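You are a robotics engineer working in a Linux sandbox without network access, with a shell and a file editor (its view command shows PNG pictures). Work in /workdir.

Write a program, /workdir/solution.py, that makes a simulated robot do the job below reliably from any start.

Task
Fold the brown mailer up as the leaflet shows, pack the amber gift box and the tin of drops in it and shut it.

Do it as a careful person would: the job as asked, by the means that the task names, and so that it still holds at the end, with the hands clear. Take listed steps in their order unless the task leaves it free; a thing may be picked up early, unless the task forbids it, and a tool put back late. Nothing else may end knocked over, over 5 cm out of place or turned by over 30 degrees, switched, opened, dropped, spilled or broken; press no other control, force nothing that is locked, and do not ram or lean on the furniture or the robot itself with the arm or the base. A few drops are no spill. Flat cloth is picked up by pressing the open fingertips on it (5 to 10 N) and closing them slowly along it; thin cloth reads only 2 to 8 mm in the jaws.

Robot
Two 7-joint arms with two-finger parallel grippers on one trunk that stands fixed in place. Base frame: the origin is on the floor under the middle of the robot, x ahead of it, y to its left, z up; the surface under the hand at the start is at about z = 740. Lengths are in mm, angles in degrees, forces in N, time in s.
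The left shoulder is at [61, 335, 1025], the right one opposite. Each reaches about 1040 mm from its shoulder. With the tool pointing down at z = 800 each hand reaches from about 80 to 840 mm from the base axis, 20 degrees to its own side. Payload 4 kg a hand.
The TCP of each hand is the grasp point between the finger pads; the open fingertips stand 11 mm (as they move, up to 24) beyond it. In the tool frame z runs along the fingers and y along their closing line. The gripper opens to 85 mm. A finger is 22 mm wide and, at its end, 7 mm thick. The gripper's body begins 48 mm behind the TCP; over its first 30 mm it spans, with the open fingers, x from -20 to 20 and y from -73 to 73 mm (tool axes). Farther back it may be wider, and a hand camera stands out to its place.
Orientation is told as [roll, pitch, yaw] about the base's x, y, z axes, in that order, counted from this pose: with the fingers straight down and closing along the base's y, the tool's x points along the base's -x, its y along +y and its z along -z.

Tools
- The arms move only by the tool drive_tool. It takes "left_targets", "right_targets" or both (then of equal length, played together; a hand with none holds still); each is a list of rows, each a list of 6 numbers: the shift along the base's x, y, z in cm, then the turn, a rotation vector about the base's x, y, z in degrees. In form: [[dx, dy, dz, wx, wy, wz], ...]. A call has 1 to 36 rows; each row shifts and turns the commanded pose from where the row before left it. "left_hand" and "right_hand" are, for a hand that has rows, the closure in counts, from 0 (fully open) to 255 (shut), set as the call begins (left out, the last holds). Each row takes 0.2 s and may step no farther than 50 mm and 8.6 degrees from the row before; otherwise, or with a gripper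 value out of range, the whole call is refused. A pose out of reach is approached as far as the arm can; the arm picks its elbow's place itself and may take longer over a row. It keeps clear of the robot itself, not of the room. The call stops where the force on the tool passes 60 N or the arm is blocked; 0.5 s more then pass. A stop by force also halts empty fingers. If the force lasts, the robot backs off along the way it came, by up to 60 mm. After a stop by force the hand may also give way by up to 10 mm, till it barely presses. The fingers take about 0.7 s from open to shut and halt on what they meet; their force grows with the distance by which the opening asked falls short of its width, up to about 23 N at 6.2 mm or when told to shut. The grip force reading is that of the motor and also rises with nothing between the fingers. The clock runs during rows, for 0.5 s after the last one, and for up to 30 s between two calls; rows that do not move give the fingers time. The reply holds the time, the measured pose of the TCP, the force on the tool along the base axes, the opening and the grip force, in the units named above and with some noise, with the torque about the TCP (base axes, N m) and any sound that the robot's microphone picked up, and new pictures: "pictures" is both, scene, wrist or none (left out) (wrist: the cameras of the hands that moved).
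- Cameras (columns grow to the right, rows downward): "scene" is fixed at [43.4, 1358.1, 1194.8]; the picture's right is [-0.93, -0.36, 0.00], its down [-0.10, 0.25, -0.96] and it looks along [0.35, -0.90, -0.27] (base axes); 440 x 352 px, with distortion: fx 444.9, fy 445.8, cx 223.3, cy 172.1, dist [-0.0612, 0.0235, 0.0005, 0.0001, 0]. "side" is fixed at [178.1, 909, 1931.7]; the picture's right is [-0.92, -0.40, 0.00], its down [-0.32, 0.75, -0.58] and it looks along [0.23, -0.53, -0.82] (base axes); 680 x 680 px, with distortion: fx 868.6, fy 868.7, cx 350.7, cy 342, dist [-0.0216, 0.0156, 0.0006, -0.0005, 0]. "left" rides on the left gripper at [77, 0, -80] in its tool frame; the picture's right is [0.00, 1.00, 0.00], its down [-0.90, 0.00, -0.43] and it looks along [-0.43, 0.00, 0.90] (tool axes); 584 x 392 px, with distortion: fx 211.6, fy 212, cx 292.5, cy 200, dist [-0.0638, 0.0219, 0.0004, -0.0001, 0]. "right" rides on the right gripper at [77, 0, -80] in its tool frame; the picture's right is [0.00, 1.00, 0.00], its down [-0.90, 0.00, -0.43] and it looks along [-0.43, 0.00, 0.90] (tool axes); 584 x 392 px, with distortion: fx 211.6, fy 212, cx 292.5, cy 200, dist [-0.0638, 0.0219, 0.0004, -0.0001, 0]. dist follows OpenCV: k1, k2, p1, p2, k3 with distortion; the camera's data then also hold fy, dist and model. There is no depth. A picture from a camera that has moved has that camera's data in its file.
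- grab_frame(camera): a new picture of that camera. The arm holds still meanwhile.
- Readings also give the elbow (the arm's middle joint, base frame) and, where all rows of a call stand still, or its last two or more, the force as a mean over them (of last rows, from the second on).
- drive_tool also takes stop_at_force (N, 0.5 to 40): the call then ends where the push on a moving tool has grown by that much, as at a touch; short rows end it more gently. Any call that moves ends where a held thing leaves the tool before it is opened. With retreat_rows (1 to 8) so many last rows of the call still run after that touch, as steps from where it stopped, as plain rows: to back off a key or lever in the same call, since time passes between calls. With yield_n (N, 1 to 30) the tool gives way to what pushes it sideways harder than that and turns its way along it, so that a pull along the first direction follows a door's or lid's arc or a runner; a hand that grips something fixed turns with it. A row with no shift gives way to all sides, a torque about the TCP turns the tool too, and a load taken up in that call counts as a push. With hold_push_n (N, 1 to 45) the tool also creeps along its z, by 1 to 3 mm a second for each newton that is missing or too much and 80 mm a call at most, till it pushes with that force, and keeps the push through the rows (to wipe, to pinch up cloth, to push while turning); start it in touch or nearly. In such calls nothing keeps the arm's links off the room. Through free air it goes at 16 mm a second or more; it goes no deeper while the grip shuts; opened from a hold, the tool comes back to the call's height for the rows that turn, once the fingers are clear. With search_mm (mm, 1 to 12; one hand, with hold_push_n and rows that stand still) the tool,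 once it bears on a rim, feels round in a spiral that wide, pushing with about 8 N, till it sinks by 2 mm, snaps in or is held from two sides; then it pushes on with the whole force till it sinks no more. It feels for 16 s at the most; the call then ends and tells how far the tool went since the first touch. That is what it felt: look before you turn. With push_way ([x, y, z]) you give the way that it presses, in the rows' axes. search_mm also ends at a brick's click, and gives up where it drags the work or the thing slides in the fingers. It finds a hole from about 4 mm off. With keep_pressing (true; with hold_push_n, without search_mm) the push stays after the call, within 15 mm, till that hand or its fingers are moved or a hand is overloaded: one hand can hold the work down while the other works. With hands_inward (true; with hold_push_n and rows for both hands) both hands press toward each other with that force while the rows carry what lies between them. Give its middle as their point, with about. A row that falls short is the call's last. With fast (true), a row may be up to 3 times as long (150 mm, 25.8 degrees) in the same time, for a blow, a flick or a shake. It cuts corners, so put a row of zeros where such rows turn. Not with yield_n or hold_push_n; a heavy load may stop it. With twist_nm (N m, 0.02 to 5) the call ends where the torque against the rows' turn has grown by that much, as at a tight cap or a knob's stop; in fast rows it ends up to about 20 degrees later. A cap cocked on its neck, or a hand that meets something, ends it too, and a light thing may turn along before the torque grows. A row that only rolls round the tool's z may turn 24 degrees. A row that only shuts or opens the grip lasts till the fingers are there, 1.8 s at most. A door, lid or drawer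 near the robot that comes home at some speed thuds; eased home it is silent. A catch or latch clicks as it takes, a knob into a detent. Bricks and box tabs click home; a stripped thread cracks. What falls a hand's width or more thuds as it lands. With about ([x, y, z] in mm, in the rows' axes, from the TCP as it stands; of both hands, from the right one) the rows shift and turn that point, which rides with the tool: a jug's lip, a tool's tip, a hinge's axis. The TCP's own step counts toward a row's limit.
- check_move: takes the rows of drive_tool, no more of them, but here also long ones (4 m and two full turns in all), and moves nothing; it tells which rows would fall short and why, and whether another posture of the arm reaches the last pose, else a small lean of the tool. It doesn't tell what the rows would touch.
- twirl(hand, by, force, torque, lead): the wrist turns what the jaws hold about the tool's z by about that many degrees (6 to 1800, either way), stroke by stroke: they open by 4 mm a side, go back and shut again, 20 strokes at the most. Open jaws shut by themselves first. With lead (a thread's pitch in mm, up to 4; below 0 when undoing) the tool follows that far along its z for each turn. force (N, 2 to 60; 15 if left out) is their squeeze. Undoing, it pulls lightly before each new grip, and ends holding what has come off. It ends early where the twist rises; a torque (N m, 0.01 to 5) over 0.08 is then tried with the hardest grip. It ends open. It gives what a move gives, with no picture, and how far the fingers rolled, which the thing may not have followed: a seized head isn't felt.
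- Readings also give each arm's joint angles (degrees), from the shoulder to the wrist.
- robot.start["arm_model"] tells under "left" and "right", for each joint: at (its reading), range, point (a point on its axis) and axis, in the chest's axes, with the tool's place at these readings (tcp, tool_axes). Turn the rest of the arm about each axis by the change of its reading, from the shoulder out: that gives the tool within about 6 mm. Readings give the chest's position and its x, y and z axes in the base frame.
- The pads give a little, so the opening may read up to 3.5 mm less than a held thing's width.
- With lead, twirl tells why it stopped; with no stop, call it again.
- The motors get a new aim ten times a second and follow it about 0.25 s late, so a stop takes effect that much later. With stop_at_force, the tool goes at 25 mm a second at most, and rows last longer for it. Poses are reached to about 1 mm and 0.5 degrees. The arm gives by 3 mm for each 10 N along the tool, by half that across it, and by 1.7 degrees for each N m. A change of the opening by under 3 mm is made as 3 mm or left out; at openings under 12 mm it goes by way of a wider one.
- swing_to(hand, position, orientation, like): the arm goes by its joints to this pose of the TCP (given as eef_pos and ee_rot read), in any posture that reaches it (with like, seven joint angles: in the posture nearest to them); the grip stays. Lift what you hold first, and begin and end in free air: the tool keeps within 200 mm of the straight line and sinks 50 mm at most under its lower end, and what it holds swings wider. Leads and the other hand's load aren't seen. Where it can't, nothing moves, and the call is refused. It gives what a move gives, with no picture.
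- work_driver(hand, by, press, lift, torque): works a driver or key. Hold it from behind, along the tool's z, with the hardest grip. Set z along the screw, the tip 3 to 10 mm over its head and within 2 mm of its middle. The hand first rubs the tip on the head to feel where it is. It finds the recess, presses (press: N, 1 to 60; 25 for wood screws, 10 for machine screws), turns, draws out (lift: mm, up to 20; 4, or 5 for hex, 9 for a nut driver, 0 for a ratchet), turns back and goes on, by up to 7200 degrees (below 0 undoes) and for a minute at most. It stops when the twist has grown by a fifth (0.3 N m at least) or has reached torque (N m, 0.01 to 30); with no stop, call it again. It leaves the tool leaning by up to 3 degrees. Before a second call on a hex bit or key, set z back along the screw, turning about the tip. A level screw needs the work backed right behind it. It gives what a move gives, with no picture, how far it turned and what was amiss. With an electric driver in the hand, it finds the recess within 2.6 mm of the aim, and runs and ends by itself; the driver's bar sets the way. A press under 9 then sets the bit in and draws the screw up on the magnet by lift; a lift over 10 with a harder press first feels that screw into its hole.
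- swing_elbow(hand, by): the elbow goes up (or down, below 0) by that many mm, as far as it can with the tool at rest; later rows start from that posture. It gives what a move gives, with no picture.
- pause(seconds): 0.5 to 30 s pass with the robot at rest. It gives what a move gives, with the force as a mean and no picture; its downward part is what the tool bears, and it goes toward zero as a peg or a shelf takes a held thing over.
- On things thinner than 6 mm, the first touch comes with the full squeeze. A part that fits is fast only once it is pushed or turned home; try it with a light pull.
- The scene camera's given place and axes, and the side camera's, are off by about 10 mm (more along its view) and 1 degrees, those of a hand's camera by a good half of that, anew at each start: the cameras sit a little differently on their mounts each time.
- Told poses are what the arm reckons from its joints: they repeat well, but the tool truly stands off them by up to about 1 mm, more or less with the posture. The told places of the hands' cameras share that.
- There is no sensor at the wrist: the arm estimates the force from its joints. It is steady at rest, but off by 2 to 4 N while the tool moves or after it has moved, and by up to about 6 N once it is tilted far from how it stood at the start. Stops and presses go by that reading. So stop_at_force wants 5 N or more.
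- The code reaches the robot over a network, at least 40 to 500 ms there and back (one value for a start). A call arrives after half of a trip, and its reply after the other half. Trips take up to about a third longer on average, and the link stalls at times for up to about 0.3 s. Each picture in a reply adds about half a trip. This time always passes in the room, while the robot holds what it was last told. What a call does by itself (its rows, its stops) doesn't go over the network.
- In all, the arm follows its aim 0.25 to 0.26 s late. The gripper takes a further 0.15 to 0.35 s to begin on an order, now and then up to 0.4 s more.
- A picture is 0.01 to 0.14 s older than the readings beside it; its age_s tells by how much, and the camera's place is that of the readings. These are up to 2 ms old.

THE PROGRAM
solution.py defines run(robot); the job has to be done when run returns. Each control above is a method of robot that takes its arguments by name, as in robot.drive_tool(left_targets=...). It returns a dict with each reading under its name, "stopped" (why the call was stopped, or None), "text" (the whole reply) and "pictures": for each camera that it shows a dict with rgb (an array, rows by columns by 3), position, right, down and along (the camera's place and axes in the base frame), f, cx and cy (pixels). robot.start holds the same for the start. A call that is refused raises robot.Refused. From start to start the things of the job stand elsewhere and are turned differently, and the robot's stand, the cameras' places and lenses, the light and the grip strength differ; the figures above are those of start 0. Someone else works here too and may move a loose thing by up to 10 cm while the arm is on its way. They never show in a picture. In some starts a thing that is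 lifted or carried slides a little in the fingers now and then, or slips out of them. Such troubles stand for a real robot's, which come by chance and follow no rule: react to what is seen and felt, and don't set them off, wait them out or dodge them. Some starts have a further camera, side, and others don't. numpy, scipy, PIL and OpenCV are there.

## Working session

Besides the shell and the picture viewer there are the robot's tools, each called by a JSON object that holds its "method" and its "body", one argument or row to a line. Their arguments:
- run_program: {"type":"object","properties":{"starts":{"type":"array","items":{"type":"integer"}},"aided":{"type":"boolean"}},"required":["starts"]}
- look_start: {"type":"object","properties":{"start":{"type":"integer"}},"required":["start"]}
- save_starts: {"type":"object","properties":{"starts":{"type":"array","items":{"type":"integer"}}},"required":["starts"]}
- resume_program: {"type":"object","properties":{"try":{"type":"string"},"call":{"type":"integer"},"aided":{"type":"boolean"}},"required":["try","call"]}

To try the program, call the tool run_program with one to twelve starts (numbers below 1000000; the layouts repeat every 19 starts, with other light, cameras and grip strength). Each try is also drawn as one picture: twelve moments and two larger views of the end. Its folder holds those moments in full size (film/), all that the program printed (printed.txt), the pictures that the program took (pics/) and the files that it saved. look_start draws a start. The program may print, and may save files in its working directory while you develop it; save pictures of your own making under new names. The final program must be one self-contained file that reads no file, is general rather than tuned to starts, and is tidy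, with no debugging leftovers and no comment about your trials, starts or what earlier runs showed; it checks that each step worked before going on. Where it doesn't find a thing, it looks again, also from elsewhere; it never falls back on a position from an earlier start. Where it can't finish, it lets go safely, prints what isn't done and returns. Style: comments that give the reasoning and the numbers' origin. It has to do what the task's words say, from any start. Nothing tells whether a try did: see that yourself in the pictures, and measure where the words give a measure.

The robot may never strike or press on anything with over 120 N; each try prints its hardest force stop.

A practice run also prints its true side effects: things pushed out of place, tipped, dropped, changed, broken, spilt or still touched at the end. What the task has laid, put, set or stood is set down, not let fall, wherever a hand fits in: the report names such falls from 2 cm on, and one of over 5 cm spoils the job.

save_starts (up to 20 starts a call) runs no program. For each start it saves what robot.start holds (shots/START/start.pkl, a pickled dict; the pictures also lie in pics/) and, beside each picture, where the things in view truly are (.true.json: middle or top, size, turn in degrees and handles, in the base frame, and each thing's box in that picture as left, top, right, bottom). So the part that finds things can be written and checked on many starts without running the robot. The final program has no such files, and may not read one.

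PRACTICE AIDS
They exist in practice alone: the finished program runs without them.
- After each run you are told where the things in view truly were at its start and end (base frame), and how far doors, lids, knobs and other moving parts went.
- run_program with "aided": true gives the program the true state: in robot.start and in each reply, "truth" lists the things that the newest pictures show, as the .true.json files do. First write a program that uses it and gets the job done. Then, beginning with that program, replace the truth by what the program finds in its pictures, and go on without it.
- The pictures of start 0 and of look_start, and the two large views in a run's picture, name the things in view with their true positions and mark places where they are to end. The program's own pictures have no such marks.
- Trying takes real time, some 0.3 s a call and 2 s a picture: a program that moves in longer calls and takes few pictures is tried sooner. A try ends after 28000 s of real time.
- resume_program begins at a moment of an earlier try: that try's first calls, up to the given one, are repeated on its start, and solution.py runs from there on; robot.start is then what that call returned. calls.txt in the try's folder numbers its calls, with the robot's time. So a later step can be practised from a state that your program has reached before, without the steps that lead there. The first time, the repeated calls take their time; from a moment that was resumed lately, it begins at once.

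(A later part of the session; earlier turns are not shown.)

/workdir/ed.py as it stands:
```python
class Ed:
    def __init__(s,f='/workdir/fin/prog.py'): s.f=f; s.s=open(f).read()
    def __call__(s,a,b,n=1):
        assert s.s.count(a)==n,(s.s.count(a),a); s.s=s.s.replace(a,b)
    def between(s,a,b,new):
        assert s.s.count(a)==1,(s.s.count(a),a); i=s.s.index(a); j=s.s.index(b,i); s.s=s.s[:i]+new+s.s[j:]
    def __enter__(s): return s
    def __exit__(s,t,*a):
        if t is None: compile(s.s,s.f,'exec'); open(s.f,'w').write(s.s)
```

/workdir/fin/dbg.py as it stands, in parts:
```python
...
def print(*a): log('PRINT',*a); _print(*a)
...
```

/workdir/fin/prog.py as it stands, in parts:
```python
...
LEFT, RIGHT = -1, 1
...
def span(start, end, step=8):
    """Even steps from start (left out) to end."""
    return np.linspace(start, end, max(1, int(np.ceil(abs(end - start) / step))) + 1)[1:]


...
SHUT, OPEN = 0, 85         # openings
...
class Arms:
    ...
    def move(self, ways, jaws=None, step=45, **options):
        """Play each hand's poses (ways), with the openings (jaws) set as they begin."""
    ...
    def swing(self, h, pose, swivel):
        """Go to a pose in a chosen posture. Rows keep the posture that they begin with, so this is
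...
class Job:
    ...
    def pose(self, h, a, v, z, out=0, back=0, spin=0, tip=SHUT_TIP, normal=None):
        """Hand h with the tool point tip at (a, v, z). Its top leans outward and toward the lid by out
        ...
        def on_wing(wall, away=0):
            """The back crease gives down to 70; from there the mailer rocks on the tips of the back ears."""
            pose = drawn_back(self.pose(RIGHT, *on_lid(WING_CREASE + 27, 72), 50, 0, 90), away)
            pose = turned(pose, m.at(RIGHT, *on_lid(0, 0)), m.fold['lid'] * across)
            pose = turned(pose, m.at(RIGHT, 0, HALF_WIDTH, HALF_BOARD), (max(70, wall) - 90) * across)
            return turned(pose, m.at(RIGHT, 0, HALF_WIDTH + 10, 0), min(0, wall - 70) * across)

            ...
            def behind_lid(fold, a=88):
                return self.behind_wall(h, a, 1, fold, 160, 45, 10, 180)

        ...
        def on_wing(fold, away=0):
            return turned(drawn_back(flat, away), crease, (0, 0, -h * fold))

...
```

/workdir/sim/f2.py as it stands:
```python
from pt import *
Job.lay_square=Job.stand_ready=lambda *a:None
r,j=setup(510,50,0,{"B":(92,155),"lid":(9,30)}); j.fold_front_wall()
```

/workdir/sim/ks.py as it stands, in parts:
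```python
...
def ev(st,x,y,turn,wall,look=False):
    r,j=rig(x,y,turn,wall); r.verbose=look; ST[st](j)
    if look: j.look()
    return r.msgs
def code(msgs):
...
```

```bash
cd /workdir; cat > /tmp/e2.py <<'EOF'
import sys; sys.path.insert(0,'/workdir')
from ed import Ed
with Ed() as e:
    e("WING_CREASE + 27, 72), 50, 0, 90), away)","WING_CREASE + 27, 50), 58, 0, 90), away)")
    e("on_wing(upright, 90), 14)","on_wing(upright, 90), 12)")
EOF
python3 /tmp/e2.py; cd sim;  python3 - <<'EOF'
from ks import *
for t in (-4,0,4):
  for x in (494,510,526): print(t,'  ',x,*['%d:%-13s'%(y,code(ev('front',x,y,t,-530))) for y in(30,45,60,76)])
print(ev('front',510,45,0,-530))
EOF
python3 f2.py; cd ..; grep -h "fold_front_wall" runs/035_start52/log.txt runs/035_start63/log.txt | cut -c1-150; ./mkd 0 2 '036_start38' 2
```

```text
-4    494 30:l4w60         45:l4w68         60:F8l4w77       76:F20l4w86     
-4    510 30:l4w62         45:l4w70         60:l4w79         76:F13l4w88     
-4    526 30:l4w63         45:l4w72         60:l4w80         76:F5l4w89      
0    494 30:r7w63         45:l4r7w71       60:l4w80         76:l4w89        
0    510 30:r7w65         45:l4r7w73       60:l4w82         76:l4           
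0    526 30:r7w67         45:r7w75         60:l4w83         76:l4           
4    494 30:r7w68         45:r7w76         60:l4r7w84       76:l4r7         
4    510 30:r7w69         45:r7w78         60:r7w86         76:l4r7         
4    526 30:r7w71         45:r7w79         60:r7w88         76:l4r7         
['fold_front_wall:1071  !! wall 73', 'fold_front_wall:1073  !! wall 85', 'fold_front_wall:1076  !! l j4=139 sw44..45', 'fold_front_wall:1079  !! r j7=170 sw5..12']
 510,50,0 B=89 | 
pinch:627 512,50,-0  | R:padp~Rw:24 R:padm~Rw:25
fold_front_wall:1075 519,48,0 B=76 | R:padp~Rw:34 R:padm~Rw:34
fold_front_wall:1076 518,47,1  | R:padp~Rw:30 R:padm~Rw:30 !! l j4=140 sw44..46
fold_front_wall:1077 514,48,1  | R:padp~Rw:24 R:padm~Rw:24 F~L:padm:1
fold_front_wall:1078 514,48,1  | F~L:padm:0
fold_front_wall:1079 514,48,1  | F~L:padm:0
hold_down:621 514,48,1  | F~L:padm:0
hold_down:622 514,48,0 F=26 | F~L:padm:5
press_down:525 514,48,0  | F~L:padm:5
fold_front_wall:1081 515,49,0 F=138 B=79 LFe=-6 RFe=-6 | F~L:padm:6 LFe~Lo:69 RFe~Ro:70 LFe~base:118 RFe~base:118
fold_front_wall:1082 516,50,0  | LFe~base:117 RFe~base:117 LFe~Lo:69 RFe~Ro:70
fold_front_wall:1083 516,50,0 F=80 LFe=-1 RFe=-1 | LFe~base:102 RFe~base:102 LFe~Lo:56 RFe~Ro:57
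84 [180] fold_front_wall:1062    w0.0/0.0
85 [182] fold_front_wall:1064/swing    w0.0/0.0
86 [186] fold_front_wall:1065/swing    w0.0/0.0
87 [191] fold_front_wall:1067 @515,43,2 B=68 LBe=-11 RBe=-10  w0.0/0.0
88 [193] fold_front_wall:1071    w0.0/0.0
89 [196] fold_front_wall:1072    w0.0/0.0
95 [205] fold_front_wall:1078  F=137 LFe=-5 RFe=-5 L41 R36 w0.0/0.0
96 [212] fold_front_wall:1079/pause   L40 R35 w0.0/0.0
97 [215] fold_front_wall:1080  F=81 LFe=-1 RFe=-1 R36 w0.0/0.0
98 [216] fold_front_wall:1081    w0.0/0.0
76 [173] fold_front_wall:1062    w0.0/0.0
77 [176] fold_front_wall:1064/swing    w0.0/0.0
78 [180] fold_front_wall:1065/swing  B=87  w0.0/0.0
79 [185] fold_front_wall:1067 @518,41,1 B=69 LBe=-13 RBe=-11  w0.0/0.0
80 [187] fold_front_wall:1071    w0.0/0.0
81 [190] fold_front_wall:1072    w0.0/0.0
87 [201] fold_front_wall:1078 @522,43,0 F=138 LFe=-7 RFe=-7 L36 R32 w0.0/0.0
88 [208] fold_front_wall:1079/pause   L35 R34 w0.0/0.0
89 [211] fold_front_wall:1080  F=82 LFe=-1 RFe=-1 R37 w0.0/0.0
90 [212] fold_front_wall:1081    w0.0/0.0
resume at call 31
```

```bash
cd /workdir; cat > /tmp/e2.py <<'EOF'
import sys; sys.path.insert(0,'/workdir')
from ed import Ed
with Ed() as e:
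    e('''        arms.move({RIGHT: [self.pose(RIGHT, 220, 0, 200, 25, spin=45), self.pose(RIGHT, 90, 0, 160, 25)]}, {RIGHT: SHUT}, fast=True)
''','''        arms.move({RIGHT: [self.pose(RIGHT, 200, 0, 190, 25, spin=45)]}, {RIGHT: SHUT}, fast=True)
        arms.swing(RIGHT, self.pose(RIGHT, 110, 0, 160, 25), 33)
''')
EOF
python3 /tmp/e2.py; cd sim;  python3 - <<'EOF'
from ks import *
for t in (-4,0,4):
  for x in (494,510,526): print(t,'  ',x,*['%d:%-13s'%(y,code(ev('front',x,y,t,-530))) for y in(30,45,60,76)])
print(ev('front',510,45,0,-530))
EOF
cd ..; ./mkd 0 2 '036_start38' 2
```

```text
-4    494 30:l4w60         45:l4w68         60:F8l4w77       76:F20l4w86     
-4    510 30:l4w62         45:l4w70         60:l4w79         76:F13l4w88     
-4    526 30:l4w63         45:l4w72         60:l4w80         76:F5l4w89      
0    494 30:w63           45:l4w71         60:l4w80         76:l4w89        
0    510 30:w65           45:l4w73         60:l4w82         76:l4           
0    526 30:w67           45:w75           60:l4w83         76:l4           
4    494 30:w68           45:w76           60:l4w84         76:l4           
4    510 30:w69           45:w78           60:w86           76:l4           
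4    526 30:w71           45:w79           60:w88           76:l4           
['fold_front_wall:1071  !! wall 73', 'fold_front_wall:1073  !! wall 85', 'fold_front_wall:1076  !! l j4=139 sw44..45']
resume at call 31
```

{"method": "resume_program", "body": {
  "try": "036_start38",
  "call": 31,
  "aided": true
}}

```text
start 38: the program ran to its end; ended at 200 s after 50 calls; force stops 0; side effects: none; picture: runs/037_start38/film.png
truly, at the start (base frame, mm): brown mailer middle [480.0, 166.0, 741.0], turned -58.0 degrees; amber gift box middle [483.0, 561.0, 751.0], turned 50.0 degrees; brown mailer inside top [483.0, 168.0, 743.0], turned -58.0 degrees; tin of drops middle [533.0, -177.0, 750.0], turned 60.0 degrees; brown mailer right front ear middle [467.0, -1.0, 741.0], turned to -0.0 degrees (shut 90.0, open 0.0); brown mailer front wall middle [395.0, 113.0, 741.0], turned to 0.0 degrees (shut 90.0, open 0.0); brown mailer right outer wall middle [555.0, 45.0, 741.0], turned to 0.0 degrees (shut 90.0, open 0.0); brown mailer right wall top middle [575.0, 13.0, 741.0], turned to 0.0 degrees (shut 90.0, open 0.0); brown mailer right inner wall middle [595.0, -18.0, 741.0], turned to 0.0 degrees (shut 90.0, open 0.0); brown mailer left front ear middle [324.0, 228.0, 741.0], turned to -0.0 degrees (shut 90.0, open 0.0); brown mailer left back ear middle [493.0, 333.0, 741.0], turned to 0.0 degrees (shut 90.0, open 0.0); brown mailer left inner wall middle [365.0, 350.0, 741.0], turned to 0.0 degrees (shut 90.0, open 0.0); brown mailer right back ear middle [636.0, 104.0, 741.0], turned to 0.0 degrees (shut 90.0, open 0.0); brown mailer left outer wall middle [405.0, 287.0, 741.0], turned to 0.0 degrees (shut 90.0, open 0.0); brown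 mailer back wall middle [565.0, 219.0, 741.0], turned to -0.0 degrees (shut 90.0, open 0.0); brown mailer left wall top middle [385.0, 318.0, 741.0], turned to 0.0 degrees (shut 90.0, open 0.0)
truly, at the end (base frame, mm): brown mailer middle [504.0, 51.0, 741.0], turned -92.0 degrees; amber gift box middle [483.0, 561.0, 751.0], turned 50.0 degrees; brown mailer inside top [508.0, 51.0, 743.0], turned -92.0 degrees; tin of drops middle [550.0, -386.0, 750.0], turned 61.0 degrees; brown mailer right lid wing middle [589.0, -74.0, 873.0], turned to -0.7 degrees (shut 90.0, open 0.0); brown mailer left lid wing middle [596.0, 171.0, 873.0], turned to 1.8 degrees (shut 90.0, open 0.0); brown mailer tuck flap middle [599.0, 48.0, 967.0], turned to 0.9 degrees (shut 90.0, open 0.0); brown mailer left front ear middle [436.0, 188.0, 774.0], turned to -3.9 degrees (shut 90.0, open 0.0); brown mailer right front ear middle [427.0, -82.0, 774.0], turned to -3.9 degrees (shut 90.0, open 0.0); brown mailer right back ear middle [582.0, -86.0, 771.0], turned to -14.5 degrees (shut 90.0, open 0.0); brown mailer lid middle [593.0, 48.0, 872.0], turned to 10.5 degrees (shut 90.0, open 0.0); brown mailer left back ear middle [590.0, 182.0, 771.0], turned to -14.6 degrees (shut 90.0, open 0.0); brown mailer right inner wall middle [497.0, -166.0, 742.0], turned to 0.0 degrees (shut 90.0, open 0.0); brown mailer right wall top middle [498.0, -129.0, 742.0], turned to -0.1 degrees (shut 90.0, open 0.0); brown mailer left wall top middle [509.0, 231.0, 742.0], turned to -0.0 degrees (shut 90.0, open 0.0); brown mailer left inner wall middle [511.0, 267.0, 742.0], turned to 0.0 degrees (shut 90.0, open 0.0)
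truly, parts that move: brown mailer right front ear turns from 90 (shut) to 0 (open) degrees: -0 at the start, -16.2 to 1.3 on the way, -3.9 at the end; brown mailer front wall turns from 90 (shut) to 0 (open) degrees: 0 at the start, 0 to 142.3 on the way, 83.3 at the end; brown mailer right outer wall turns from 90 (shut) to 0 (open) degrees: 0 at the start, 0 to 0.7 on the way, 0 at the end; brown mailer right wall top turns from 90 (shut) to 0 (open) degrees: 0 at the start, -0.4 to 0 on the way, -0.1 at the end; brown mailer right inner wall turns from 90 (shut) to 0 (open) degrees: 0 at the start, 0 to 0.5 on the way, 0 at the end; brown mailer left front ear turns from 90 (shut) to 0 (open) degrees: -0 at the start, -16.2 to -0 on the way, -3.9 at the end; brown mailer left back ear turns from 90 (shut) to 0 (open) degrees: 0 at the start, -45.3 to 0.1 on the way, -14.6 at the end; brown mailer left inner wall turns from 90 (shut) to 0 (open) degrees: 0 at the start, 0 to 0.1 on the way, 0 at the end
done
```

```bash
cd /workdir; sed -n '/=== step 2/,$p' runs/037_start38/log.txt | cut -c1-150
```

```text
=== step 2 front and back walls call 31
   SPOT amb False [483. 559. 231.] ([483.0, 561.0, 751.0], 50.0) cpu0.0
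   SPOT tin False [ 550. -385.    0.] ([550.0, -386.0, 750.0], 61.0) cpu0.0
32 [78] hold_down:621 @418,46,1   w0.0/0.0
33 [80] hold_down:622   R15 w0.0/0.0
34 [82] hold_down:623   R31 w0.0/0.0
35 [84] lift_lid:1000   R31 w0.0/0.0
36 [85] lift_lid:1001   R31 w0.0/0.0
37 [86] lift_lid:1002   L15 R31 w0.0/0.0
38 [90] lift_lid:1003  lid=9 R31 w0.0/0.0
39 [90] grab_view:688/grab_    w-1.0/-1.0
   SEE True [-1.1 -1.1 -0.6] ?B=1(-0) cpu0.1
40 [92] fold_back_wall:1026   R31 w0.0/0.0
41 [95] fold_back_wall:1027/swing   R31 w0.0/0.0
42 [96] fold_back_wall:1028   R31 w0.0/0.0
43 [98] fold_back_wall:1029  lid=14 R30 w0.0/0.0
44 [103] fold_back_wall:1030  B=14 R30 w0.0/0.0
45 [104] fold_back_wall:1032 @419,47,-1   w0.0/0.0
46 [107] hold_down:621    w0.0/0.0
47 [108] hold_down:622  lid=12 R17 w0.0/0.0
48 [110] hold_down:623   R35 w0.0/0.0
49 [114] fold_back_wall:1034  lid=28 R35 w0.0/0.0
50 [117] fold_back_wall:1037  B=141 lid=15 LBe=-6 RBe=-6 L29 R35 w0.0/0.0
51 [124] fold_back_wall:1038/pause  B=153 LBe=-45 RBe=-45 L12 R35 w0.0/0.0
52 [131] fold_back_wall:1039  B=93 LBe=-20 RBe=-20 R35 w0.0/0.0
53 [133] fold_back_wall:1041    w0.0/0.0
54 [136] fold_until:754/swing    w0.0/0.0
55 [138] fold_until:754    w0.0/0.0
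   SEE True [ 0.3 -0.9  0.5] ?B=95(93) cpu0.2
   SPOT amb True [482. 559. 231.] ([483.0, 561.0, 751.0], 50.0) cpu0.3
   SPOT tin True [ 551. -386.    0.] ([550.0, -386.0, 750.0], 61.0) cpu0.0
56 [140] drag:951    w0.0/0.0
57 [142] drag:952    w0.0/0.0
58 [143] drag:954   L9 R13 w0.0/0.0
59 [145] drag:956 @494,47,0  L9 R13 w0.0/0.0
60 [146] drag:957    w0.0/0.0
61 [148] square_up:967    w0.0/0.0
   SEE True [-0.6 -1.4 -0.1] lid=8(14) cpu0.1
62 [150] fold_front_wall:1069    w0.0/50.1
63 [154] fold_front_wall:1071/swing    w0.0/50.1
64 [158] fold_front_wall:1072/swing    w0.0/50.1
65 [160] fold_front_wall:1073  B=88  w0.0/50.1
66 [162] fold_front_wall:1074  lid=11  w0.0/2.7
67 [165] fold_front_wall:1075 @499,47,0 B=69 lid=7 RBe=-8  w0.0/2.7
68 [166] fold_front_wall:1076    w0.0/2.7
69 [168] fold_front_wall:1077  B=74 RBe=-11  w0.0/2.7
70 [170] fold_front_wall:1078    w0.0/26.1
71 [172] fold_front_wall:1079    w0.0/0.0
72 [175] fold_front_wall:1080/swing    w0.0/0.0
73 [177] hold_down:621  LBe=-11  w0.0/0.0
74 [178] hold_down:622 @503,50,-1 F=17 lid=10 LBe=-14 RBe=-14 R14 w0.0/0.0
75 [180] hold_down:623  F=23 R38 w0.0/0.0
76 [184] fold_front_wall:1082  F=140 LFe=-9 RFe=-9 L12 R35 w0.0/0.0
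77 [191] fold_front_wall:1083/pause  LFe=-16 RFe=-16 L10 R35 w0.0/0.0
78 [193] fold_front_wall:1084  F=83 LFe=-4 RFe=-4 R35 w0.0/0.0
79 [194] fold_front_wall:1085    w0.0/0.0
80 [197] fold_until:754/swing    w0.0/0.0
81 [200] fold_until:754    w0.0/0.0
   SEE True [-0.2 -1.4  0.3] ?F=84(83) cpu0.2
PRINT done
```

```bash
cd /workdir; cat > /tmp/e2.py <<'EOF'
import sys; sys.path.insert(0,'/workdir')
from ed import Ed
with Ed() as e:
    e('''            arms.move({h: [behind_lid(58, 220), behind_lid(58)] + [behind_lid(f) for f in span(58, 90.5)]})
''','''            # The fingers meet the lid 92 mm over its own crease, which is bent too.
            square = 87 + 92 / 160 * np.clip(m.fold['lid'], 5, 12)
            arms.move({h: [behind_lid(58, 220), behind_lid(58)] + [behind_lid(f) for f in span(58, square)]})
''')
EOF
python3 /tmp/e2.py; ./mkd 0; cd sim; python3 kt.py 99 0 3 6 9 15 | cut -c1-170
```

```text
== 0 [180, 765, -545] [12, 40, 147, 228, 350, 371, 396, 489, 564] calls 265
   drag:956  !! l j4=140 sw-8..-2
   fold_front_wall:1076<fold_until:754  !! l j4=139 sw44..45
== 3 [292, 882, -635] [13, 69, 172, 253, 376, 402, 427, 521, 595] calls 280
   fold_front_wall:1076<fold_until:754  !! l j4=139 sw44..45
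== 6 [277, 867, -545] [13, 40, 146, 227, 350, 370, 395, 489, 563] calls 265
   fold_front_wall:1076<fold_until:754  !! l j4=139 sw44..45
== 9 [277, 867, -600] [13, 61, 166, 247, 370, 391, 416, 510, 584] calls 278
   fold_front_wall:1076<fold_until:754  !! l j4=139 sw44..45
== 15 [340, 930, -750] [12, 42, 145, 226, 348, 370, 395, 489, 563] calls 265
   fold_front_wall:1076<fold_until:754  !! l j4=139 sw44..45
```

{"method": "run_program", "body": {
  "starts": [57,72,82,60,66],
  "aided": true
}}

```text
start 57: the program ran to its end; ended at 604 s after 270 calls; force stops 0; side effects: none; picture: runs/038_start57/film.png
truly, at the start (base frame, mm): brown mailer middle [480.0, 166.0, 741.0], turned -58.0 degrees; amber gift box middle [484.0, 561.0, 751.0], turned 50.0 degrees; brown mailer inside top [483.0, 168.0, 743.0], turned -58.0 degrees; tin of drops middle [533.0, -177.0, 750.0], turned 60.0 degrees; brown mailer right front ear middle [467.0, -1.0, 741.0], turned to -0.0 degrees (shut 90.0, open 0.0); brown mailer left lid wing middle [586.0, 376.0, 741.0], turned to 0.0 degrees (shut 90.0, open 0.0); brown mailer right wall top middle [575.0, 13.0, 741.0], turned to 0.0 degrees (shut 90.0, open 0.0); brown mailer right inner wall middle [595.0, -18.0, 741.0], turned to 0.0 degrees (shut 90.0, open 0.0); brown mailer right outer wall middle [555.0, 45.0, 741.0], turned to 0.0 degrees (shut 90.0, open 0.0); brown mailer left back ear middle [493.0, 333.0, 741.0], turned to 0.0 degrees (shut 90.0, open 0.0); brown mailer front wall middle [395.0, 113.0, 741.0], turned to 0.0 degrees (shut 90.0, open 0.0); brown mailer left inner wall middle [366.0, 350.0, 741.0], turned to 0.0 degrees (shut 90.0, open 0.0); brown mailer left wall top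 middle [385.0, 318.0, 741.0], turned to 0.0 degrees (shut 90.0, open 0.0); brown mailer right back ear middle [636.0, 104.0, 741.0], turned to 0.0 degrees (shut 90.0, open 0.0); brown mailer left outer wall middle [405.0, 287.0, 741.0], turned to 0.0 degrees (shut 90.0, open 0.0); brown mailer lid middle [649.0, 271.0, 741.0], turned to 0.0 degrees (shut 90.0, open 0.0)
truly, at the end (base frame, mm): brown mailer middle [530.0, 83.0, 741.0], turned -94.0 degrees; amber gift box middle [484.0, 561.0, 751.0], turned 50.0 degrees; brown mailer inside top [534.0, 83.0, 743.0], turned -94.0 degrees; tin of drops middle [550.0, -383.0, 750.0], turned 61.0 degrees; brown mailer right lid wing middle [563.0, -42.0, 869.0], turned to 1.3 degrees (shut 90.0, open 0.0); brown mailer tuck flap middle [546.0, 82.0, 958.0], turned to -26.7 degrees (shut 90.0, open 0.0); brown mailer left lid wing middle [580.0, 203.0, 870.0], turned to -0.4 degrees (shut 90.0, open 0.0); brown mailer left wall top middle [537.0, 188.0, 810.0], turned to 81.1 degrees (shut 90.0, open 0.0); brown mailer right inner wall middle [518.0, -84.0, 793.0], turned to 1.0 degrees (shut 90.0, open 0.0); brown mailer lid middle [572.0, 80.0, 868.0], turned to 26.9 degrees (shut 90.0, open 0.0); brown mailer left outer wall middle [537.0, 192.0, 776.0], turned to 89.6 degrees (shut 90.0, open 0.0); brown mailer left inner wall middle [537.0, 185.0, 777.0], turned to 98.2 degrees (shut 90.0, open 0.0); brown mailer right back ear middle [561.0, -28.0, 775.0], turned to 81.7 degrees (shut 90.0, open 0.0); brown mailer left front ear middle [501.0, 191.0, 774.0], turned to 89.6 degrees (shut 90.0, open 0.0); brown mailer right front ear middle [485.0, -26.0, 774.0], turned to 76.4 degrees (shut 90.0, open 0.0);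 brown mailer left back ear middle [575.0, 186.0, 775.0], turned to 89.6 degrees (shut 90.0, open 0.0)
truly, parts that move: brown mailer right front ear turns from 90 (shut) to 0 (open) degrees: -0 at the start, -6.6 to 98.4 on the way, 76.4 at the end; brown mailer left lid wing turns from 90 (shut) to 0 (open) degrees: 0 at the start, -0.4 to 0.2 on the way, -0.4 at the end; brown mailer right wall top turns from 90 (shut) to 0 (open) degrees: 0 at the start, -0.5 to 158.5 on the way, 89.9 at the end; brown mailer right inner wall turns from 90 (shut) to 0 (open) degrees: 0 at the start, -6.6 to 13.2 on the way, 1 at the end; brown mailer right outer wall turns from 90 (shut) to 0 (open) degrees: 0 at the start, -1.7 to 62.4 on the way, 9.6 at the end; brown mailer left back ear turns from 90 (shut) to 0 (open) degrees: 0 at the start, -50.3 to 90 on the way, 89.6 at the end; brown mailer front wall turns from 90 (shut) to 0 (open) degrees: 0 at the start, 0 to 138.2 on the way, 89.5 at the end; brown mailer left inner wall turns from 90 (shut) to 0 (open) degrees: 0 at the start, 0 to 110 on the way, 98.2 at the end
folding the right side: the jaws read 37.6 mm on the three layers
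folding the right side: the tabs did not click
folding the right side: the jaws read 3.3 mm on the three layers
Stopped: folding the right side did not work.

start 72: the program ran to its end; ended at 652 s after 257 calls; force stops 1, the hardest at 61 N; side effects: none; picture: runs/038_start72/film.png
truly, at the start (base frame, mm): brown mailer middle [542.0, -123.0, 741.0], turned -150.0 degrees; amber gift box middle [596.0, 134.0, 751.0], turned -109.0 degrees; brown mailer inside top [544.0, -126.0, 743.0], turned -150.0 degrees; tin of drops middle [599.0, -536.0, 750.0], turned 175.0 degrees; brown mailer right lid wing middle [535.0, -358.0, 741.0], turned to 0.0 degrees (shut 90.0, open 0.0); brown mailer right back ear middle [474.0, -276.0, 741.0], turned to 0.0 degrees (shut 90.0, open 0.0); brown mailer right inner wall middle [354.0, -231.0, 741.0], turned to 0.0 degrees (shut 90.0, open 0.0); brown mailer right wall top middle [386.0, -212.0, 741.0], turned to 0.0 degrees (shut 90.0, open 0.0); brown mailer right outer wall middle [418.0, -194.0, 741.0], turned to 0.0 degrees (shut 90.0, open 0.0); brown mailer lid middle [641.0, -296.0, 741.0], turned to 0.0 degrees (shut 90.0, open 0.0); brown mailer tuck flap middle [689.0, -379.0, 741.0], turned to -0.0 degrees (shut 90.0, open 0.0); brown mailer back wall middle [592.0, -210.0, 741.0], turned to -0.0 degrees (shut 90.0, open 0.0)
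truly, at the end (base frame, mm): brown mailer middle [524.0, 54.0, 741.0], turned -93.0 degrees; amber gift box middle [600.0, 475.0, 751.0], turned -109.0 degrees; brown mailer inside top [528.0, 54.0, 743.0], turned -93.0 degrees; tin of drops middle [599.0, -536.0, 750.0], turned 175.0 degrees; brown mailer right lid wing middle [576.0, -71.0, 875.0], turned to -1.2 degrees (shut 90.0, open 0.0); brown mailer tuck flap middle [567.0, 52.0, 968.0], turned to 0.4 degrees (shut 90.0, open 0.0); brown mailer left lid wing middle [588.0, 174.0, 875.0], turned to 1.2 degrees (shut 90.0, open 0.0); brown mailer right inner wall middle [515.0, -129.0, 804.0], turned to 12.8 degrees (shut 90.0, open 0.0); brown mailer left wall top middle [529.0, 159.0, 809.0], turned to 90.6 degrees (shut 90.0, open 0.0); brown mailer lid middle [582.0, 51.0, 874.0], turned to 10.2 degrees (shut 90.0, open 0.0); brown mailer right wall top middle [515.0, -119.0, 769.0], turned to 41.8 degrees (shut 90.0, open 0.0); brown mailer left outer wall middle [530.0, 163.0, 776.0], turned to 89.6 degrees (shut 90.0, open 0.0); brown mailer right back ear middle [556.0, -57.0, 775.0], turned to 80.9 degrees (shut 90.0, open 0.0); brown mailer left inner wall middle [529.0, 156.0, 776.0], turned to 88.8 degrees (shut 90.0, open 0.0); brown mailer left front ear middle [492.0, 161.0, 775.0], turned to 89.6 degrees (shut 90.0, open 0.0); brown mailer right front ear middle [481.0, -53.0, 775.0], turned to 82.0 degrees (shut 90.0, open 0.0)
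truly, parts that move: brown mailer right lid wing turns from 90 (shut) to 0 (open) degrees: 0 at the start, -2 to 0.2 on the way, -1.2 at the end; brown mailer right back ear turns from 90 (shut) to 0 (open) degrees: 0 at the start, -54.3 to 89.1 on the way, 80.9 at the end; brown mailer right inner wall turns from 90 (shut) to 0 (open) degrees: 0 at the start, 0 to 32.1 on the way, 12.8 at the end; brown mailer right wall top turns from 90 (shut) to 0 (open) degrees: 0 at the start, -0.5 to 88.7 on the way, 41.8 at the end; brown mailer right outer wall turns from 90 (shut) to 0 (open) degrees: 0 at the start, 0 to 69.4 on the way, 20.7 at the end; brown mailer lid turns from 90 (shut) to 0 (open) degrees: 0 at the start, 0 to 28 on the way, 10.2 at the end; brown mailer tuck flap turns from 90 (shut) to 0 (open) degrees: -0 at the start, -0 to 1.4 on the way, 0.4 at the end; brown mailer back wall turns from 90 (shut) to 0 (open) degrees: -0 at the start, -0 to 155.3 on the way, 88.6 at the end
folding the right side: stopped in row 3 (right hand): the force on the tool passed its limit at 61 N (the readings are from after the stop); the commanded pose is now the measured one
folding the right side: the jaws read 3.2 mm on the three layers
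folding the right side: the jaws read 2.9 mm on the three layers
Stopped: folding the right side did not work.

start 82: the program ran to its end; ended at 603 s after 254 calls; force stops 0; side effects: none; picture: runs/038_start82/film.png
truly, at the start (base frame, mm): brown mailer middle [501.0, 87.0, 741.0], turned -111.0 degrees; amber gift box middle [612.0, 449.0, 751.0], turned -163.0 degrees; brown mailer inside top [505.0, 86.0, 743.0], turned -111.0 degrees; tin of drops middle [647.0, -245.0, 750.0], turned -64.0 degrees; brown mailer right back ear middle [545.0, -75.0, 741.0], turned to 0.0 degrees (shut 90.0, open 0.0); brown mailer left inner wall middle [581.0, 289.0, 741.0], turned to 0.0 degrees (shut 90.0, open 0.0); brown mailer right inner wall middle [422.0, -115.0, 741.0], turned to 0.0 degrees (shut 90.0, open 0.0); brown mailer left wall top middle [567.0, 255.0, 741.0], turned to 0.0 degrees (shut 90.0, open 0.0); brown mailer right wall top middle [436.0, -80.0, 741.0], turned to 0.0 degrees (shut 90.0, open 0.0); brown mailer right outer wall middle [449.0, -46.0, 741.0], turned to 0.0 degrees (shut 90.0, open 0.0); brown mailer left front ear middle [458.0, 249.0, 741.0], turned to -0.0 degrees (shut 90.0, open 0.0); brown mailer right lid wing middle [643.0, -100.0, 741.0], turned to 0.0 degrees (shut 90.0, open 0.0); brown mailer left outer wall middle [554.0, 220.0, 741.0], turned to 0.0 degrees (shut 90.0, open 0.0); brown mailer left back ear middle [643.0, 177.0, 741.0], turned to 0.0 degrees (shut 90.0, open 0.0); brown mailer back wall middle [595.0, 50.0, 741.0], turned to -0.0 degrees (shut 90.0, open 0.0); brown mailer right front ear middle [360.0, -2.0, 741.0], turned to -0.0 degrees (shut 90.0, open 0.0)
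truly, at the end (base frame, mm): brown mailer middle [528.0, 57.0, 741.0], turned -92.0 degrees; amber gift box middle [612.0, 449.0, 751.0], turned -163.0 degrees; brown mailer inside top [532.0, 57.0, 743.0], turned -92.0 degrees; tin of drops middle [600.0, -386.0, 750.0], turned -64.0 degrees; brown mailer right lid wing middle [583.0, -67.0, 875.0], turned to -1.1 degrees (shut 90.0, open 0.0); brown mailer tuck flap middle [571.0, 56.0, 968.0], turned to 0.2 degrees (shut 90.0, open 0.0); brown mailer left lid wing middle [589.0, 178.0, 875.0], turned to 0.6 degrees (shut 90.0, open 0.0); brown mailer right inner wall middle [524.0, -115.0, 805.0], turned to 4.6 degrees (shut 90.0, open 0.0); brown mailer left wall top middle [531.0, 162.0, 810.0], turned to 90.4 degrees (shut 90.0, open 0.0); brown mailer lid middle [586.0, 55.0, 874.0], turned to 11.0 degrees (shut 90.0, open 0.0); brown mailer right wall top middle [524.0, -115.0, 768.0], turned to 66.3 degrees (shut 90.0, open 0.0); brown mailer left outer wall middle [531.0, 165.0, 776.0], turned to 89.6 degrees (shut 90.0, open 0.0); brown mailer right back ear middle [563.0, -53.0, 775.0], turned to 81.2 degrees (shut 90.0, open 0.0); brown mailer right front ear middle [488.0, -51.0, 775.0], turned to 82.7 degrees (shut 90.0, open 0.0); brown mailer left inner wall middle [531.0, 158.0, 776.0], turned to 89.0 degrees (shut 90.0, open 0.0); brown mailer left front ear middle [494.0, 163.0, 775.0], turned to 89.6 degrees (shut 90.0, open 0.0)
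truly, parts that move: brown mailer right back ear turns from 90 (shut) to 0 (open) degrees: 0 at the start, -48.9 to 100.4 on the way, 81.2 at the end; brown mailer left inner wall turns from 90 (shut) to 0 (open) degrees: 0 at the start, 0 to 109.6 on the way, 89 at the end; brown mailer right inner wall turns from 90 (shut) to 0 (open) degrees: 0 at the start, -2.4 to 18.2 on the way, 4.6 at the end; brown mailer left wall top turns from 90 (shut) to 0 (open) degrees: 0 at the start, -0.1 to 98.9 on the way, 90.4 at the end; brown mailer right wall top turns from 90 (shut) to 0 (open) degrees: 0 at the start, -0.4 to 125 on the way, 66.3 at the end; brown mailer right outer wall turns from 90 (shut) to 0 (open) degrees: 0 at the start, 0 to 59.3 on the way, 20 at the end; brown mailer left front ear turns from 90 (shut) to 0 (open) degrees: -0 at the start, -14 to 90 on the way, 89.6 at the end; brown mailer right lid wing turns from 90 (shut) to 0 (open) degrees: 0 at the start, -2.4 to 0.1 on the way, -1.1 at the end
folding the right side: the jaws read 55.2 mm on the three layers
folding the right side: the jaws read 2.8 mm on the three layers
folding the right side: the jaws read 2.8 mm on the three layers
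Stopped: folding the right side did not work.

start 60: the program ran to its end; ended at 628 s after 276 calls; force stops 0; side effects: none; picture: runs/038_start60/film.png
truly, at the start (base frame, mm): brown mailer middle [507.0, -20.0, 741.0], turned -144.0 degrees; amber gift box middle [519.0, 312.0, 751.0], turned 154.0 degrees; brown mailer inside top [509.0, -23.0, 743.0], turned -144.0 degrees; tin of drops middle [414.0, -323.0, 750.0], turned 139.0 degrees; brown mailer left front ear middle [559.0, 140.0, 741.0], turned to -0.0 degrees (shut 90.0, open 0.0); brown mailer right lid wing middle [525.0, -254.0, 741.0], turned to 0.0 degrees (shut 90.0, open 0.0); brown mailer right back ear middle [456.0, -179.0, 741.0], turned to 0.0 degrees (shut 90.0, open 0.0); brown mailer lid middle [624.0, -182.0, 741.0], turned to 0.0 degrees (shut 90.0, open 0.0); brown mailer left wall top middle [653.0, 85.0, 741.0], turned to 0.0 degrees (shut 90.0, open 0.0); brown mailer front wall middle [449.0, 62.0, 741.0], turned to 0.0 degrees (shut 90.0, open 0.0); brown mailer left inner wall middle [683.0, 107.0, 741.0], turned to 0.0 degrees (shut 90.0, open 0.0); brown mailer left outer wall middle [623.0, 64.0, 741.0], turned to 0.0 degrees (shut 90.0, open 0.0); brown mailer right outer wall middle [391.0, -103.0, 741.0], turned to 0.0 degrees (shut 90.0, open 0.0); brown mailer right wall top middle [361.0, -125.0, 741.0], turned to 0.0 degrees (shut 90.0, open 0.0); brown mailer back wall middle [566.0, -101.0, 741.0], turned to -0.0 degrees (shut 90.0, open 0.0); brown mailer right inner wall middle [331.0, -146.0, 741.0], turned to 0.0 degrees (shut 90.0, open 0.0)
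truly, at the end (base frame, mm): brown mailer middle [526.0, 120.0, 741.0], turned -95.0 degrees; amber gift box middle [499.0, 476.0, 751.0], turned 154.0 degrees; brown mailer inside top [530.0, 119.0, 743.0], turned -95.0 degrees; tin of drops middle [401.0, -387.0, 750.0], turned 139.0 degrees; brown mailer right lid wing middle [557.0, -6.0, 869.0], turned to 1.3 degrees (shut 90.0, open 0.0); brown mailer tuck flap middle [541.0, 119.0, 958.0], turned to -25.1 degrees (shut 90.0, open 0.0); brown mailer left lid wing middle [578.0, 238.0, 869.0], turned to -0.4 degrees (shut 90.0, open 0.0); brown mailer right inner wall middle [512.0, -57.0, 803.0], turned to 3.5 degrees (shut 90.0, open 0.0); brown mailer left wall top middle [535.0, 225.0, 810.0], turned to 84.2 degrees (shut 90.0, open 0.0); brown mailer lid middle [568.0, 116.0, 868.0], turned to 27.1 degrees (shut 90.0, open 0.0); brown mailer right wall top middle [512.0, -53.0, 766.0], turned to 63.7 degrees (shut 90.0, open 0.0); brown mailer left outer wall middle [535.0, 228.0, 776.0], turned to 89.6 degrees (shut 90.0, open 0.0); brown mailer left inner wall middle [535.0, 221.0, 777.0], turned to 95.2 degrees (shut 90.0, open 0.0); brown mailer right back ear middle [555.0, 7.0, 775.0], turned to 81.0 degrees (shut 90.0, open 0.0); brown mailer left front ear middle [498.0, 228.0, 775.0], turned to 89.6 degrees (shut 90.0, open 0.0); brown mailer left back ear middle [573.0, 221.0, 775.0], turned to 89.6 degrees (shut 90.0, open 0.0)
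truly, parts that move: brown mailer left front ear turns from 90 (shut) to 0 (open) degrees: -0 at the start, -7.7 to 90 on the way, 89.6 at the end; brown mailer right lid wing turns from 90 (shut) to 0 (open) degrees: 0 at the start, -1.2 to 14 on the way, 1.3 at the end; brown mailer right back ear turns from 90 (shut) to 0 (open) degrees: 0 at the start, -49.7 to 97 on the way, 81 at the end; brown mailer lid turns from 90 (shut) to 0 (open) degrees: 0 at the start, 0 to 29 on the way, 27.1 at the end; brown mailer left wall top turns from 90 (shut) to 0 (open) degrees: 0 at the start, -0.1 to 98.5 on the way, 84.2 at the end; brown mailer front wall turns from 90 (shut) to 0 (open) degrees: 0 at the start, 0 to 138.7 on the way, 89.1 at the end; brown mailer left inner wall turns from 90 (shut) to 0 (open) degrees: 0 at the start, 0 to 109.2 on the way, 95.2 at the end; brown mailer left outer wall turns from 90 (shut) to 0 (open) degrees: 0 at the start, 0 to 90.4 on the way, 89.6 at the end
folding the right side: the jaws read 0.0 mm on the three layers
folding the right side: the jaws read 19.5 mm on the three layers
folding the right side: the tabs did not click
Stopped: folding the right side did not work.

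start 66: the program ran to its end; ended at 694 s after 294 calls; force stops 0; side effects: none; picture: runs/038_start66/film.png
truly, at the start (base frame, mm): brown mailer middle [437.0, -42.0, 741.0], turned -55.0 degrees; amber gift box middle [416.0, 253.0, 751.0], turned 53.0 degrees; brown mailer inside top [440.0, -40.0, 743.0], turned -55.0 degrees; tin of drops middle [360.0, -317.0, 750.0], turned 141.0 degrees; brown mailer left lid wing middle [531.0, 173.0, 741.0], turned to 0.0 degrees (shut 90.0, open 0.0); brown mailer left back ear middle [441.0, 125.0, 741.0], turned to 0.0 degrees (shut 90.0, open 0.0); brown mailer lid middle [600.0, 72.0, 741.0], turned to 0.0 degrees (shut 90.0, open 0.0); brown mailer back wall middle [519.0, 15.0, 741.0], turned to -0.0 degrees (shut 90.0, open 0.0); brown mailer right front ear middle [433.0, -210.0, 741.0], turned to -0.0 degrees (shut 90.0, open 0.0); brown mailer tuck flap middle [678.0, 126.0, 741.0], turned to -0.0 degrees (shut 90.0, open 0.0); brown mailer right inner wall middle [561.0, -220.0, 741.0], turned to 0.0 degrees (shut 90.0, open 0.0); brown mailer right wall top middle [540.0, -190.0, 741.0], turned to 0.0 degrees (shut 90.0, open 0.0); brown mailer left outer wall middle [355.0, 74.0, 741.0], turned to 0.0 degrees (shut 90.0, open 0.0); brown mailer right outer wall middle [519.0, -159.0, 741.0], turned to 0.0 degrees (shut 90.0, open 0.0); brown mailer left wall top middle [334.0, 105.0, 741.0], turned to 0.0 degrees (shut 90.0, open 0.0); brown mailer left inner wall middle [313.0, 135.0, 741.0], turned to 0.0 degrees (shut 90.0, open 0.0)
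truly, at the end (base frame, mm): brown mailer middle [526.0, 73.0, 741.0], turned -89.0 degrees; amber gift box middle [387.0, 456.0, 751.0], turned 55.0 degrees; brown mailer inside top [530.0, 73.0, 743.0], turned -89.0 degrees; tin of drops middle [400.0, -385.0, 750.0], turned 140.0 degrees; brown mailer left lid wing middle [566.0, 196.0, 869.0], turned to -0.6 degrees (shut 90.0, open 0.0); brown mailer tuck flap middle [542.0, 73.0, 958.0], turned to -26.9 degrees (shut 90.0, open 0.0); brown mailer right lid wing middle [570.0, -49.0, 869.0], turned to 1.3 degrees (shut 90.0, open 0.0); brown mailer left wall top middle [524.0, 178.0, 810.0], turned to 80.5 degrees (shut 90.0, open 0.0); brown mailer right inner wall middle [530.0, -99.0, 796.0], turned to 0.9 degrees (shut 90.0, open 0.0); brown mailer lid middle [568.0, 74.0, 868.0], turned to 27.2 degrees (shut 90.0, open 0.0); brown mailer left outer wall middle [524.0, 181.0, 776.0], turned to 89.7 degrees (shut 90.0, open 0.0); brown mailer left inner wall middle [524.0, 174.0, 777.0], turned to 98.8 degrees (shut 90.0, open 0.0); brown mailer left back ear middle [562.0, 179.0, 775.0], turned to 89.6 degrees (shut 90.0, open 0.0); brown mailer right front ear middle [491.0, -40.0, 775.0], turned to 76.2 degrees (shut 90.0, open 0.0); brown mailer left front ear middle [488.0, 177.0, 775.0], turned to 89.6 degrees (shut 90.0, open 0.0); brown mailer right back ear middle [567.0, -36.0, 775.0], turned to 80.9 degrees (shut 90.0, open 0.0)
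truly, parts that move: brown mailer left lid wing turns from 90 (shut) to 0 (open) degrees: 0 at the start, -0.6 to 0.1 on the way, -0.6 at the end; brown mailer left back ear turns from 90 (shut) to 0 (open) degrees: 0 at the start, -49.9 to 90 on the way, 89.6 at the end; brown mailer lid turns from 90 (shut) to 0 (open) degrees: 0 at the start, 0 to 29.1 on the way, 27.2 at the end; brown mailer back wall turns from 90 (shut) to 0 (open) degrees: -0 at the start, -0 to 154.1 on the way, 87.7 at the end; brown mailer right front ear turns from 90 (shut) to 0 (open) degrees: -0 at the start, -12.9 to 120.5 on the way, 76.2 at the end; brown mailer tuck flap turns from 90 (shut) to 0 (open) degrees: -0 at the start, -26.9 to 1.4 on the way, -26.9 at the end; brown mailer right inner wall turns from 90 (shut) to 0 (open) degrees: 0 at the start, -5.5 to 16 on the way, 0.9 at the end; brown mailer right wall top turns from 90 (shut) to 0 (open) degrees: 0 at the start, -0.4 to 144.2 on the way, 80.9 at the end
folding the right side: the jaws read 42.4 mm on the three layers
folding the right side: the jaws read 20.4 mm on the three layers
folding the right side: the jaws read 3.2 mm on the three layers
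Stopped: folding the right side did not work.
```

```bash
cd /workdir; for s in 72 82; do echo == $s; sed -n '/=== step 4/,$p' runs/038_start$s/log.txt | cut -c1-150 | sed 's/cpu.*//' | head -68; done
```

```text
== 72
=== step 4 side walls call 117
   SPOT amb True [601. 475.  71.] ([600.0, 475.0, 751.0], -109.0) 
   SPOT tin True [ 594. -534.    0.] ([599.0, -536.0, 750.0], 175.0) 
118 [341] fold_side:1147    w0.0/0.0
119 [348] fold_side:1148/swing    w0.0/0.0
120 [349] fold_side:1149    w0.0/45.6
121 [356] fold_side:1150/swing    w0.0/45.6
122 [358] fold_side:1151    w0.0/45.6
123 [360] fold_side:1152  F=82  w0.0/2.9
124 [361] fold_side:1154 @520,48,-3   w0.0/2.9
125 [363] fold_side:1155    w0.0/2.9
126 [364] fold_side:1156  Lo=8 Lt=5 Li=4 R12 w0.0/3.2
127 [367] fold_side:1157  LFe=88 LBe=88 Lo=84 R13 w0.0/2.9
128 [368] fold_side:1159 @517,48,-3 F=89 R11 w0.0/2.9
129 [371] fold_side:1161  LFe=85 Lt=1 Li=1 R12 w0.0/2.9
130 [375] fold_side:1168  B=87 LBe=82 R11 w0.0/2.9
131 [378] fold_side:1169   R9 w0.0/2.9
132 [386] fold_side:1172/swing    w0.0/2.9
133 [389] fold_side:1173  LFe=89 LBe=89 Lt=5 Li=4  w0.0/2.9
134 [390] fold_side:1174  Lo=78 R9 w0.0/2.9
135 [392] fold_side:1175  Lo=88 R9 w46.4/2.9
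136 [394] fold_side:1179  Lt=13 Li=11 R10 w46.1/2.9
137 [395] fold_side:1179  Lt=30 R9 w46.4/2.9
138 [396] fold_side:1179  Lt=58  w46.4/2.9
139 [397] fold_side:1179  Lt=80  w46.4/2.9
140 [399] fold_side:1179  Lt=92 Li=20  w46.7/2.9
141 [400] fold_side:1179  Lt=95 Li=30  w46.4/2.9
142 [401] fold_side:1181  Lt=99 Li=45  w33.9/2.9
143 [403] fold_side:1182  Li=59 R9 w33.9/2.9
144 [404] fold_side:1183  Lt=86 Li=79 R9 w24.3/2.9
145 [406] fold_side:1185  Lt=71 Li=109  w9.1/2.9
146 [408] fold_side:1188  Lt=79 Li=101  w36.0/2.9
147 [409] fold_side:1189    w36.0/2.9
148 [411] fold_side:1190    w0.0/2.9
149 [414] fold_side:1193  Lt=91 Li=88 L26 w0.0/2.9 HEARD click, click
150 [415] fold_side:1194    w0.0/2.9
151 [416] fold_side:1199    w0.0/24.8
152 [418] fold_side:1200    w0.0/24.8
153 [420] sides:1354/swing    w0.0/24.8
154 [421] sides:1354    w0.0/24.8
155 [426] sides:1354/swing    w0.0/24.8
156 [427] sides:1354    w0.0/24.8
   SEE True [-1.4  1.1 -0.4] RFe=87(82) 
   SPOT amb True [601. 475.  71.] ([600.0, 475.0, 751.0], -109.0) 
   SPOT tin True [ 594. -533.    0.] ([599.0, -536.0, 750.0], 175.0) 
157 [429] fold_side:1147    w0.0/0.0
158 [434] fold_side:1148/swing    w0.0/0.0
159 [436] fold_side:1149    w45.6/0.0
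160 [441] fold_side:1150/swing    w45.6/0.0
161 [443] fold_side:1151    w45.6/0.0
162 [446] fold_side:1152 @517,49,-5   w2.9/0.0
163 [447] fold_side:1154 @522,49,-4   w2.9/0.0
164 [448] fold_side:1155    w2.9/0.0
165 [450] fold_side:1156  Ro=8 Rt=5 Ri=4 L16 w3.2/0.0
166 [453] fold_side:1157 @525,69,-2 RFe=87 RBe=87 Ro=60 Rt=10 Ri=9 L36 R44 w3.2/0.0
167 [454] fold_side:1159   L37 R42 w3.2/0.0
168 [456] fold_side:1161 @518,52,-5 RFe=84 Ri=1 L10 w2.9/0.0
169 [463] fold_side:1172/swing  Rt=1 L10 w2.9/0.0
170 [466] fold_side:1173 @521,63,-3 RBe=84 Ro=39 Rt=41 Ri=20 L23 R24 w3.2/0.0
171 [467] fold_side:1174  Rt=44 L17 w3.2/0.0
172 [469] fold_side:1175 @521,58,-3 RFe=87 L18 R10 w3.2/47.2
173 [470] fold_side:1179 @518,52,-4 Ro=55 Rt=49  w2.9/48.0
174 [472] fold_side:1179  RBe=87 Ro=63 Rt=65  w2.9/46.1
175 [473] fold_side:1179  Rt=82 L9 w3.2/45.6
176 [474] fold_side:1179  Ro=68 Rt=89  w3.2/46.4
177 [476] fold_side:1179  Rt=86 Ri=24 R25 w3.2/48.8
178 [476] fold_side:1179  RFe=89 R45 w3.2/50.9
179 [478] fold_side:1181  Rt=79 Ri=32  w2.9/32.8 STOP stopped in row 3 (right hand): the force on the tool passed its limit at 61 N (the readings are 
== 82
=== step 4 side walls call 112
   SPOT amb True [614. 449.  19.] ([612.0, 449.0, 751.0], -163.0) 
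   SPOT tin True [ 599. -385.    0.] ([600.0, -386.0, 750.0], -64.0) 
113 [312] fold_side:1147    w0.0/0.0
114 [317] fold_side:1148/swing    w0.0/0.0
115 [319] fold_side:1149    w0.0/45.5
116 [325] fold_side:1150/swing    w0.0/45.5
117 [327] fold_side:1151    w0.0/45.5
118 [329] fold_side:1152  F=82  w0.0/2.8
119 [330] fold_side:1154    w0.0/2.8
120 [332] fold_side:1155 @520,51,-3   w0.0/2.8
121 [334] fold_side:1156  Lo=8 Lt=5 Li=4 R15 w0.0/2.8
122 [336] fold_side:1157  LFe=88 LBe=88 Lo=84 R17 w0.0/2.8
123 [337] fold_side:1159  F=88 R13 w0.0/2.8
124 [339] fold_side:1161  LFe=84 Lt=1 Li=1 R11 w0.0/2.8
125 [343] fold_side:1168  B=87 LBe=82 R13 w0.0/2.8
126 [346] fold_side:1169   R11 w0.0/2.8
127 [353] fold_side:1172/swing   R11 w0.0/2.8
128 [356] fold_side:1173  LFe=89 LBe=89 Lt=5 Li=4 R10 w0.0/2.8
129 [356] fold_side:1174  Lo=78 R12 w0.0/2.8
130 [359] fold_side:1175  Lo=89 R11 w45.5/2.8
131 [360] fold_side:1179  Lt=13 Li=11 R11 w45.5/2.8
132 [361] fold_side:1179  Lt=30 R11 w46.0/2.8
133 [362] fold_side:1179  Lt=59 R11 w46.0/2.8
134 [363] fold_side:1179  Lt=80 R12 w46.0/2.8
135 [364] fold_side:1179  Lt=94 Li=18 R11 w46.5/2.8
136 [365] fold_side:1179  Lt=97 Li=30 R10 w46.5/2.8
137 [366] fold_side:1181  Li=44 R10 w34.5/2.8
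138 [367] fold_side:1182  Li=59 R11 w34.5/2.8
139 [369] fold_side:1183  Lt=83 Li=85 R10 w22.3/2.8
140 [372] fold_side:1185  Lt=70 Li=110 R10 w9.2/2.8
141 [373] fold_side:1188  Lt=78 Li=101 R9 w36.3/2.8
142 [374] fold_side:1189    w36.3/2.8
143 [376] fold_side:1190   R9 w0.0/2.8
144 [378] fold_side:1193  Lt=91 Li=88 L24 R9 w0.0/2.8 HEARD click, click
145 [379] fold_side:1194   R12 w0.0/2.8
146 [380] fold_side:1199    w0.0/24.8
147 [382] fold_side:1200    w0.0/24.8
148 [384] sides:1354/swing    w0.0/24.8
149 [386] sides:1354    w0.0/24.8
150 [391] sides:1354/swing    w0.0/24.8
151 [392] sides:1354    w0.0/24.8
   SEE True [-0.6  0.1  0.1] 
   SPOT amb True [614. 449.  19.] ([612.0, 449.0, 751.0], -163.0) 
   SPOT tin True [ 599. -386.    0.] ([600.0, -386.0, 750.0], -64.0) 
152 [394] fold_side:1147    w0.0/0.0
153 [399] fold_side:1148/swing    w0.0/0.0
154 [400] fold_side:1149    w44.9/0.0
155 [405] fold_side:1150/swing    w44.9/0.0
156 [407] fold_side:1151    w44.9/0.0
157 [409] fold_side:1152    w2.8/0.0
158 [411] fold_side:1154 @524,53,-4   w2.8/0.0
159 [412] fold_side:1155    w2.8/0.0
160 [413] fold_side:1156  Ro=8 Rt=5 Ri=4 L18 w3.2/0.0
161 [416] fold_side:1157 @527,71,-2 RFe=87 RBe=87 Ro=59 Rt=10 Ri=10 L37 R43 w3.2/0.0
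162 [417] fold_side:1159   L37 R43 w3.2/0.0
163 [419] fold_side:1161 @521,54,-4 Rt=1 Ri=1 L13 w2.8/0.0
164 [426] fold_side:1172/swing   L13 w2.8/0.0
165 [428] fold_side:1173 @524,66,-2 Ro=42 Rt=37 Ri=18 L27 R28 w3.2/0.0
166 [429] fold_side:1174  RBe=84 Rt=42 L20 w3.2/0.0
167 [431] fold_side:1175 @523,62,-3 F=91 L22 R11 w3.2/47.1
168 [432] fold_side:1179  Ro=39 L25 R19 w3.2/47.6
169 [434] fold_side:1179  Ro=43 Rt=38 Ri=13 L19 R23 w3.2/48.3
170 [435] fold_side:1179 @523,70,-2 Ro=36 Rt=54 L22 R28 w3.2/49.7
171 [436] fold_side:1179 @525,64,-1 Ro=40 Rt=89 Ri=18 L12 R12 w3.2/46.0
172 [437] fold_side:1179  RFe=84 Ro=35 Rt=105 Ri=15 L11 R21 w3.7/46.7
173 [438] fold_side:1179  Rt=111 Ri=9 L11 R37 w3.7/48.8
174 [439] fold_side:1181  RFe=95 RBe=96 Rt=121 Ri=-2 L11 R40 w3.7/45.5
```

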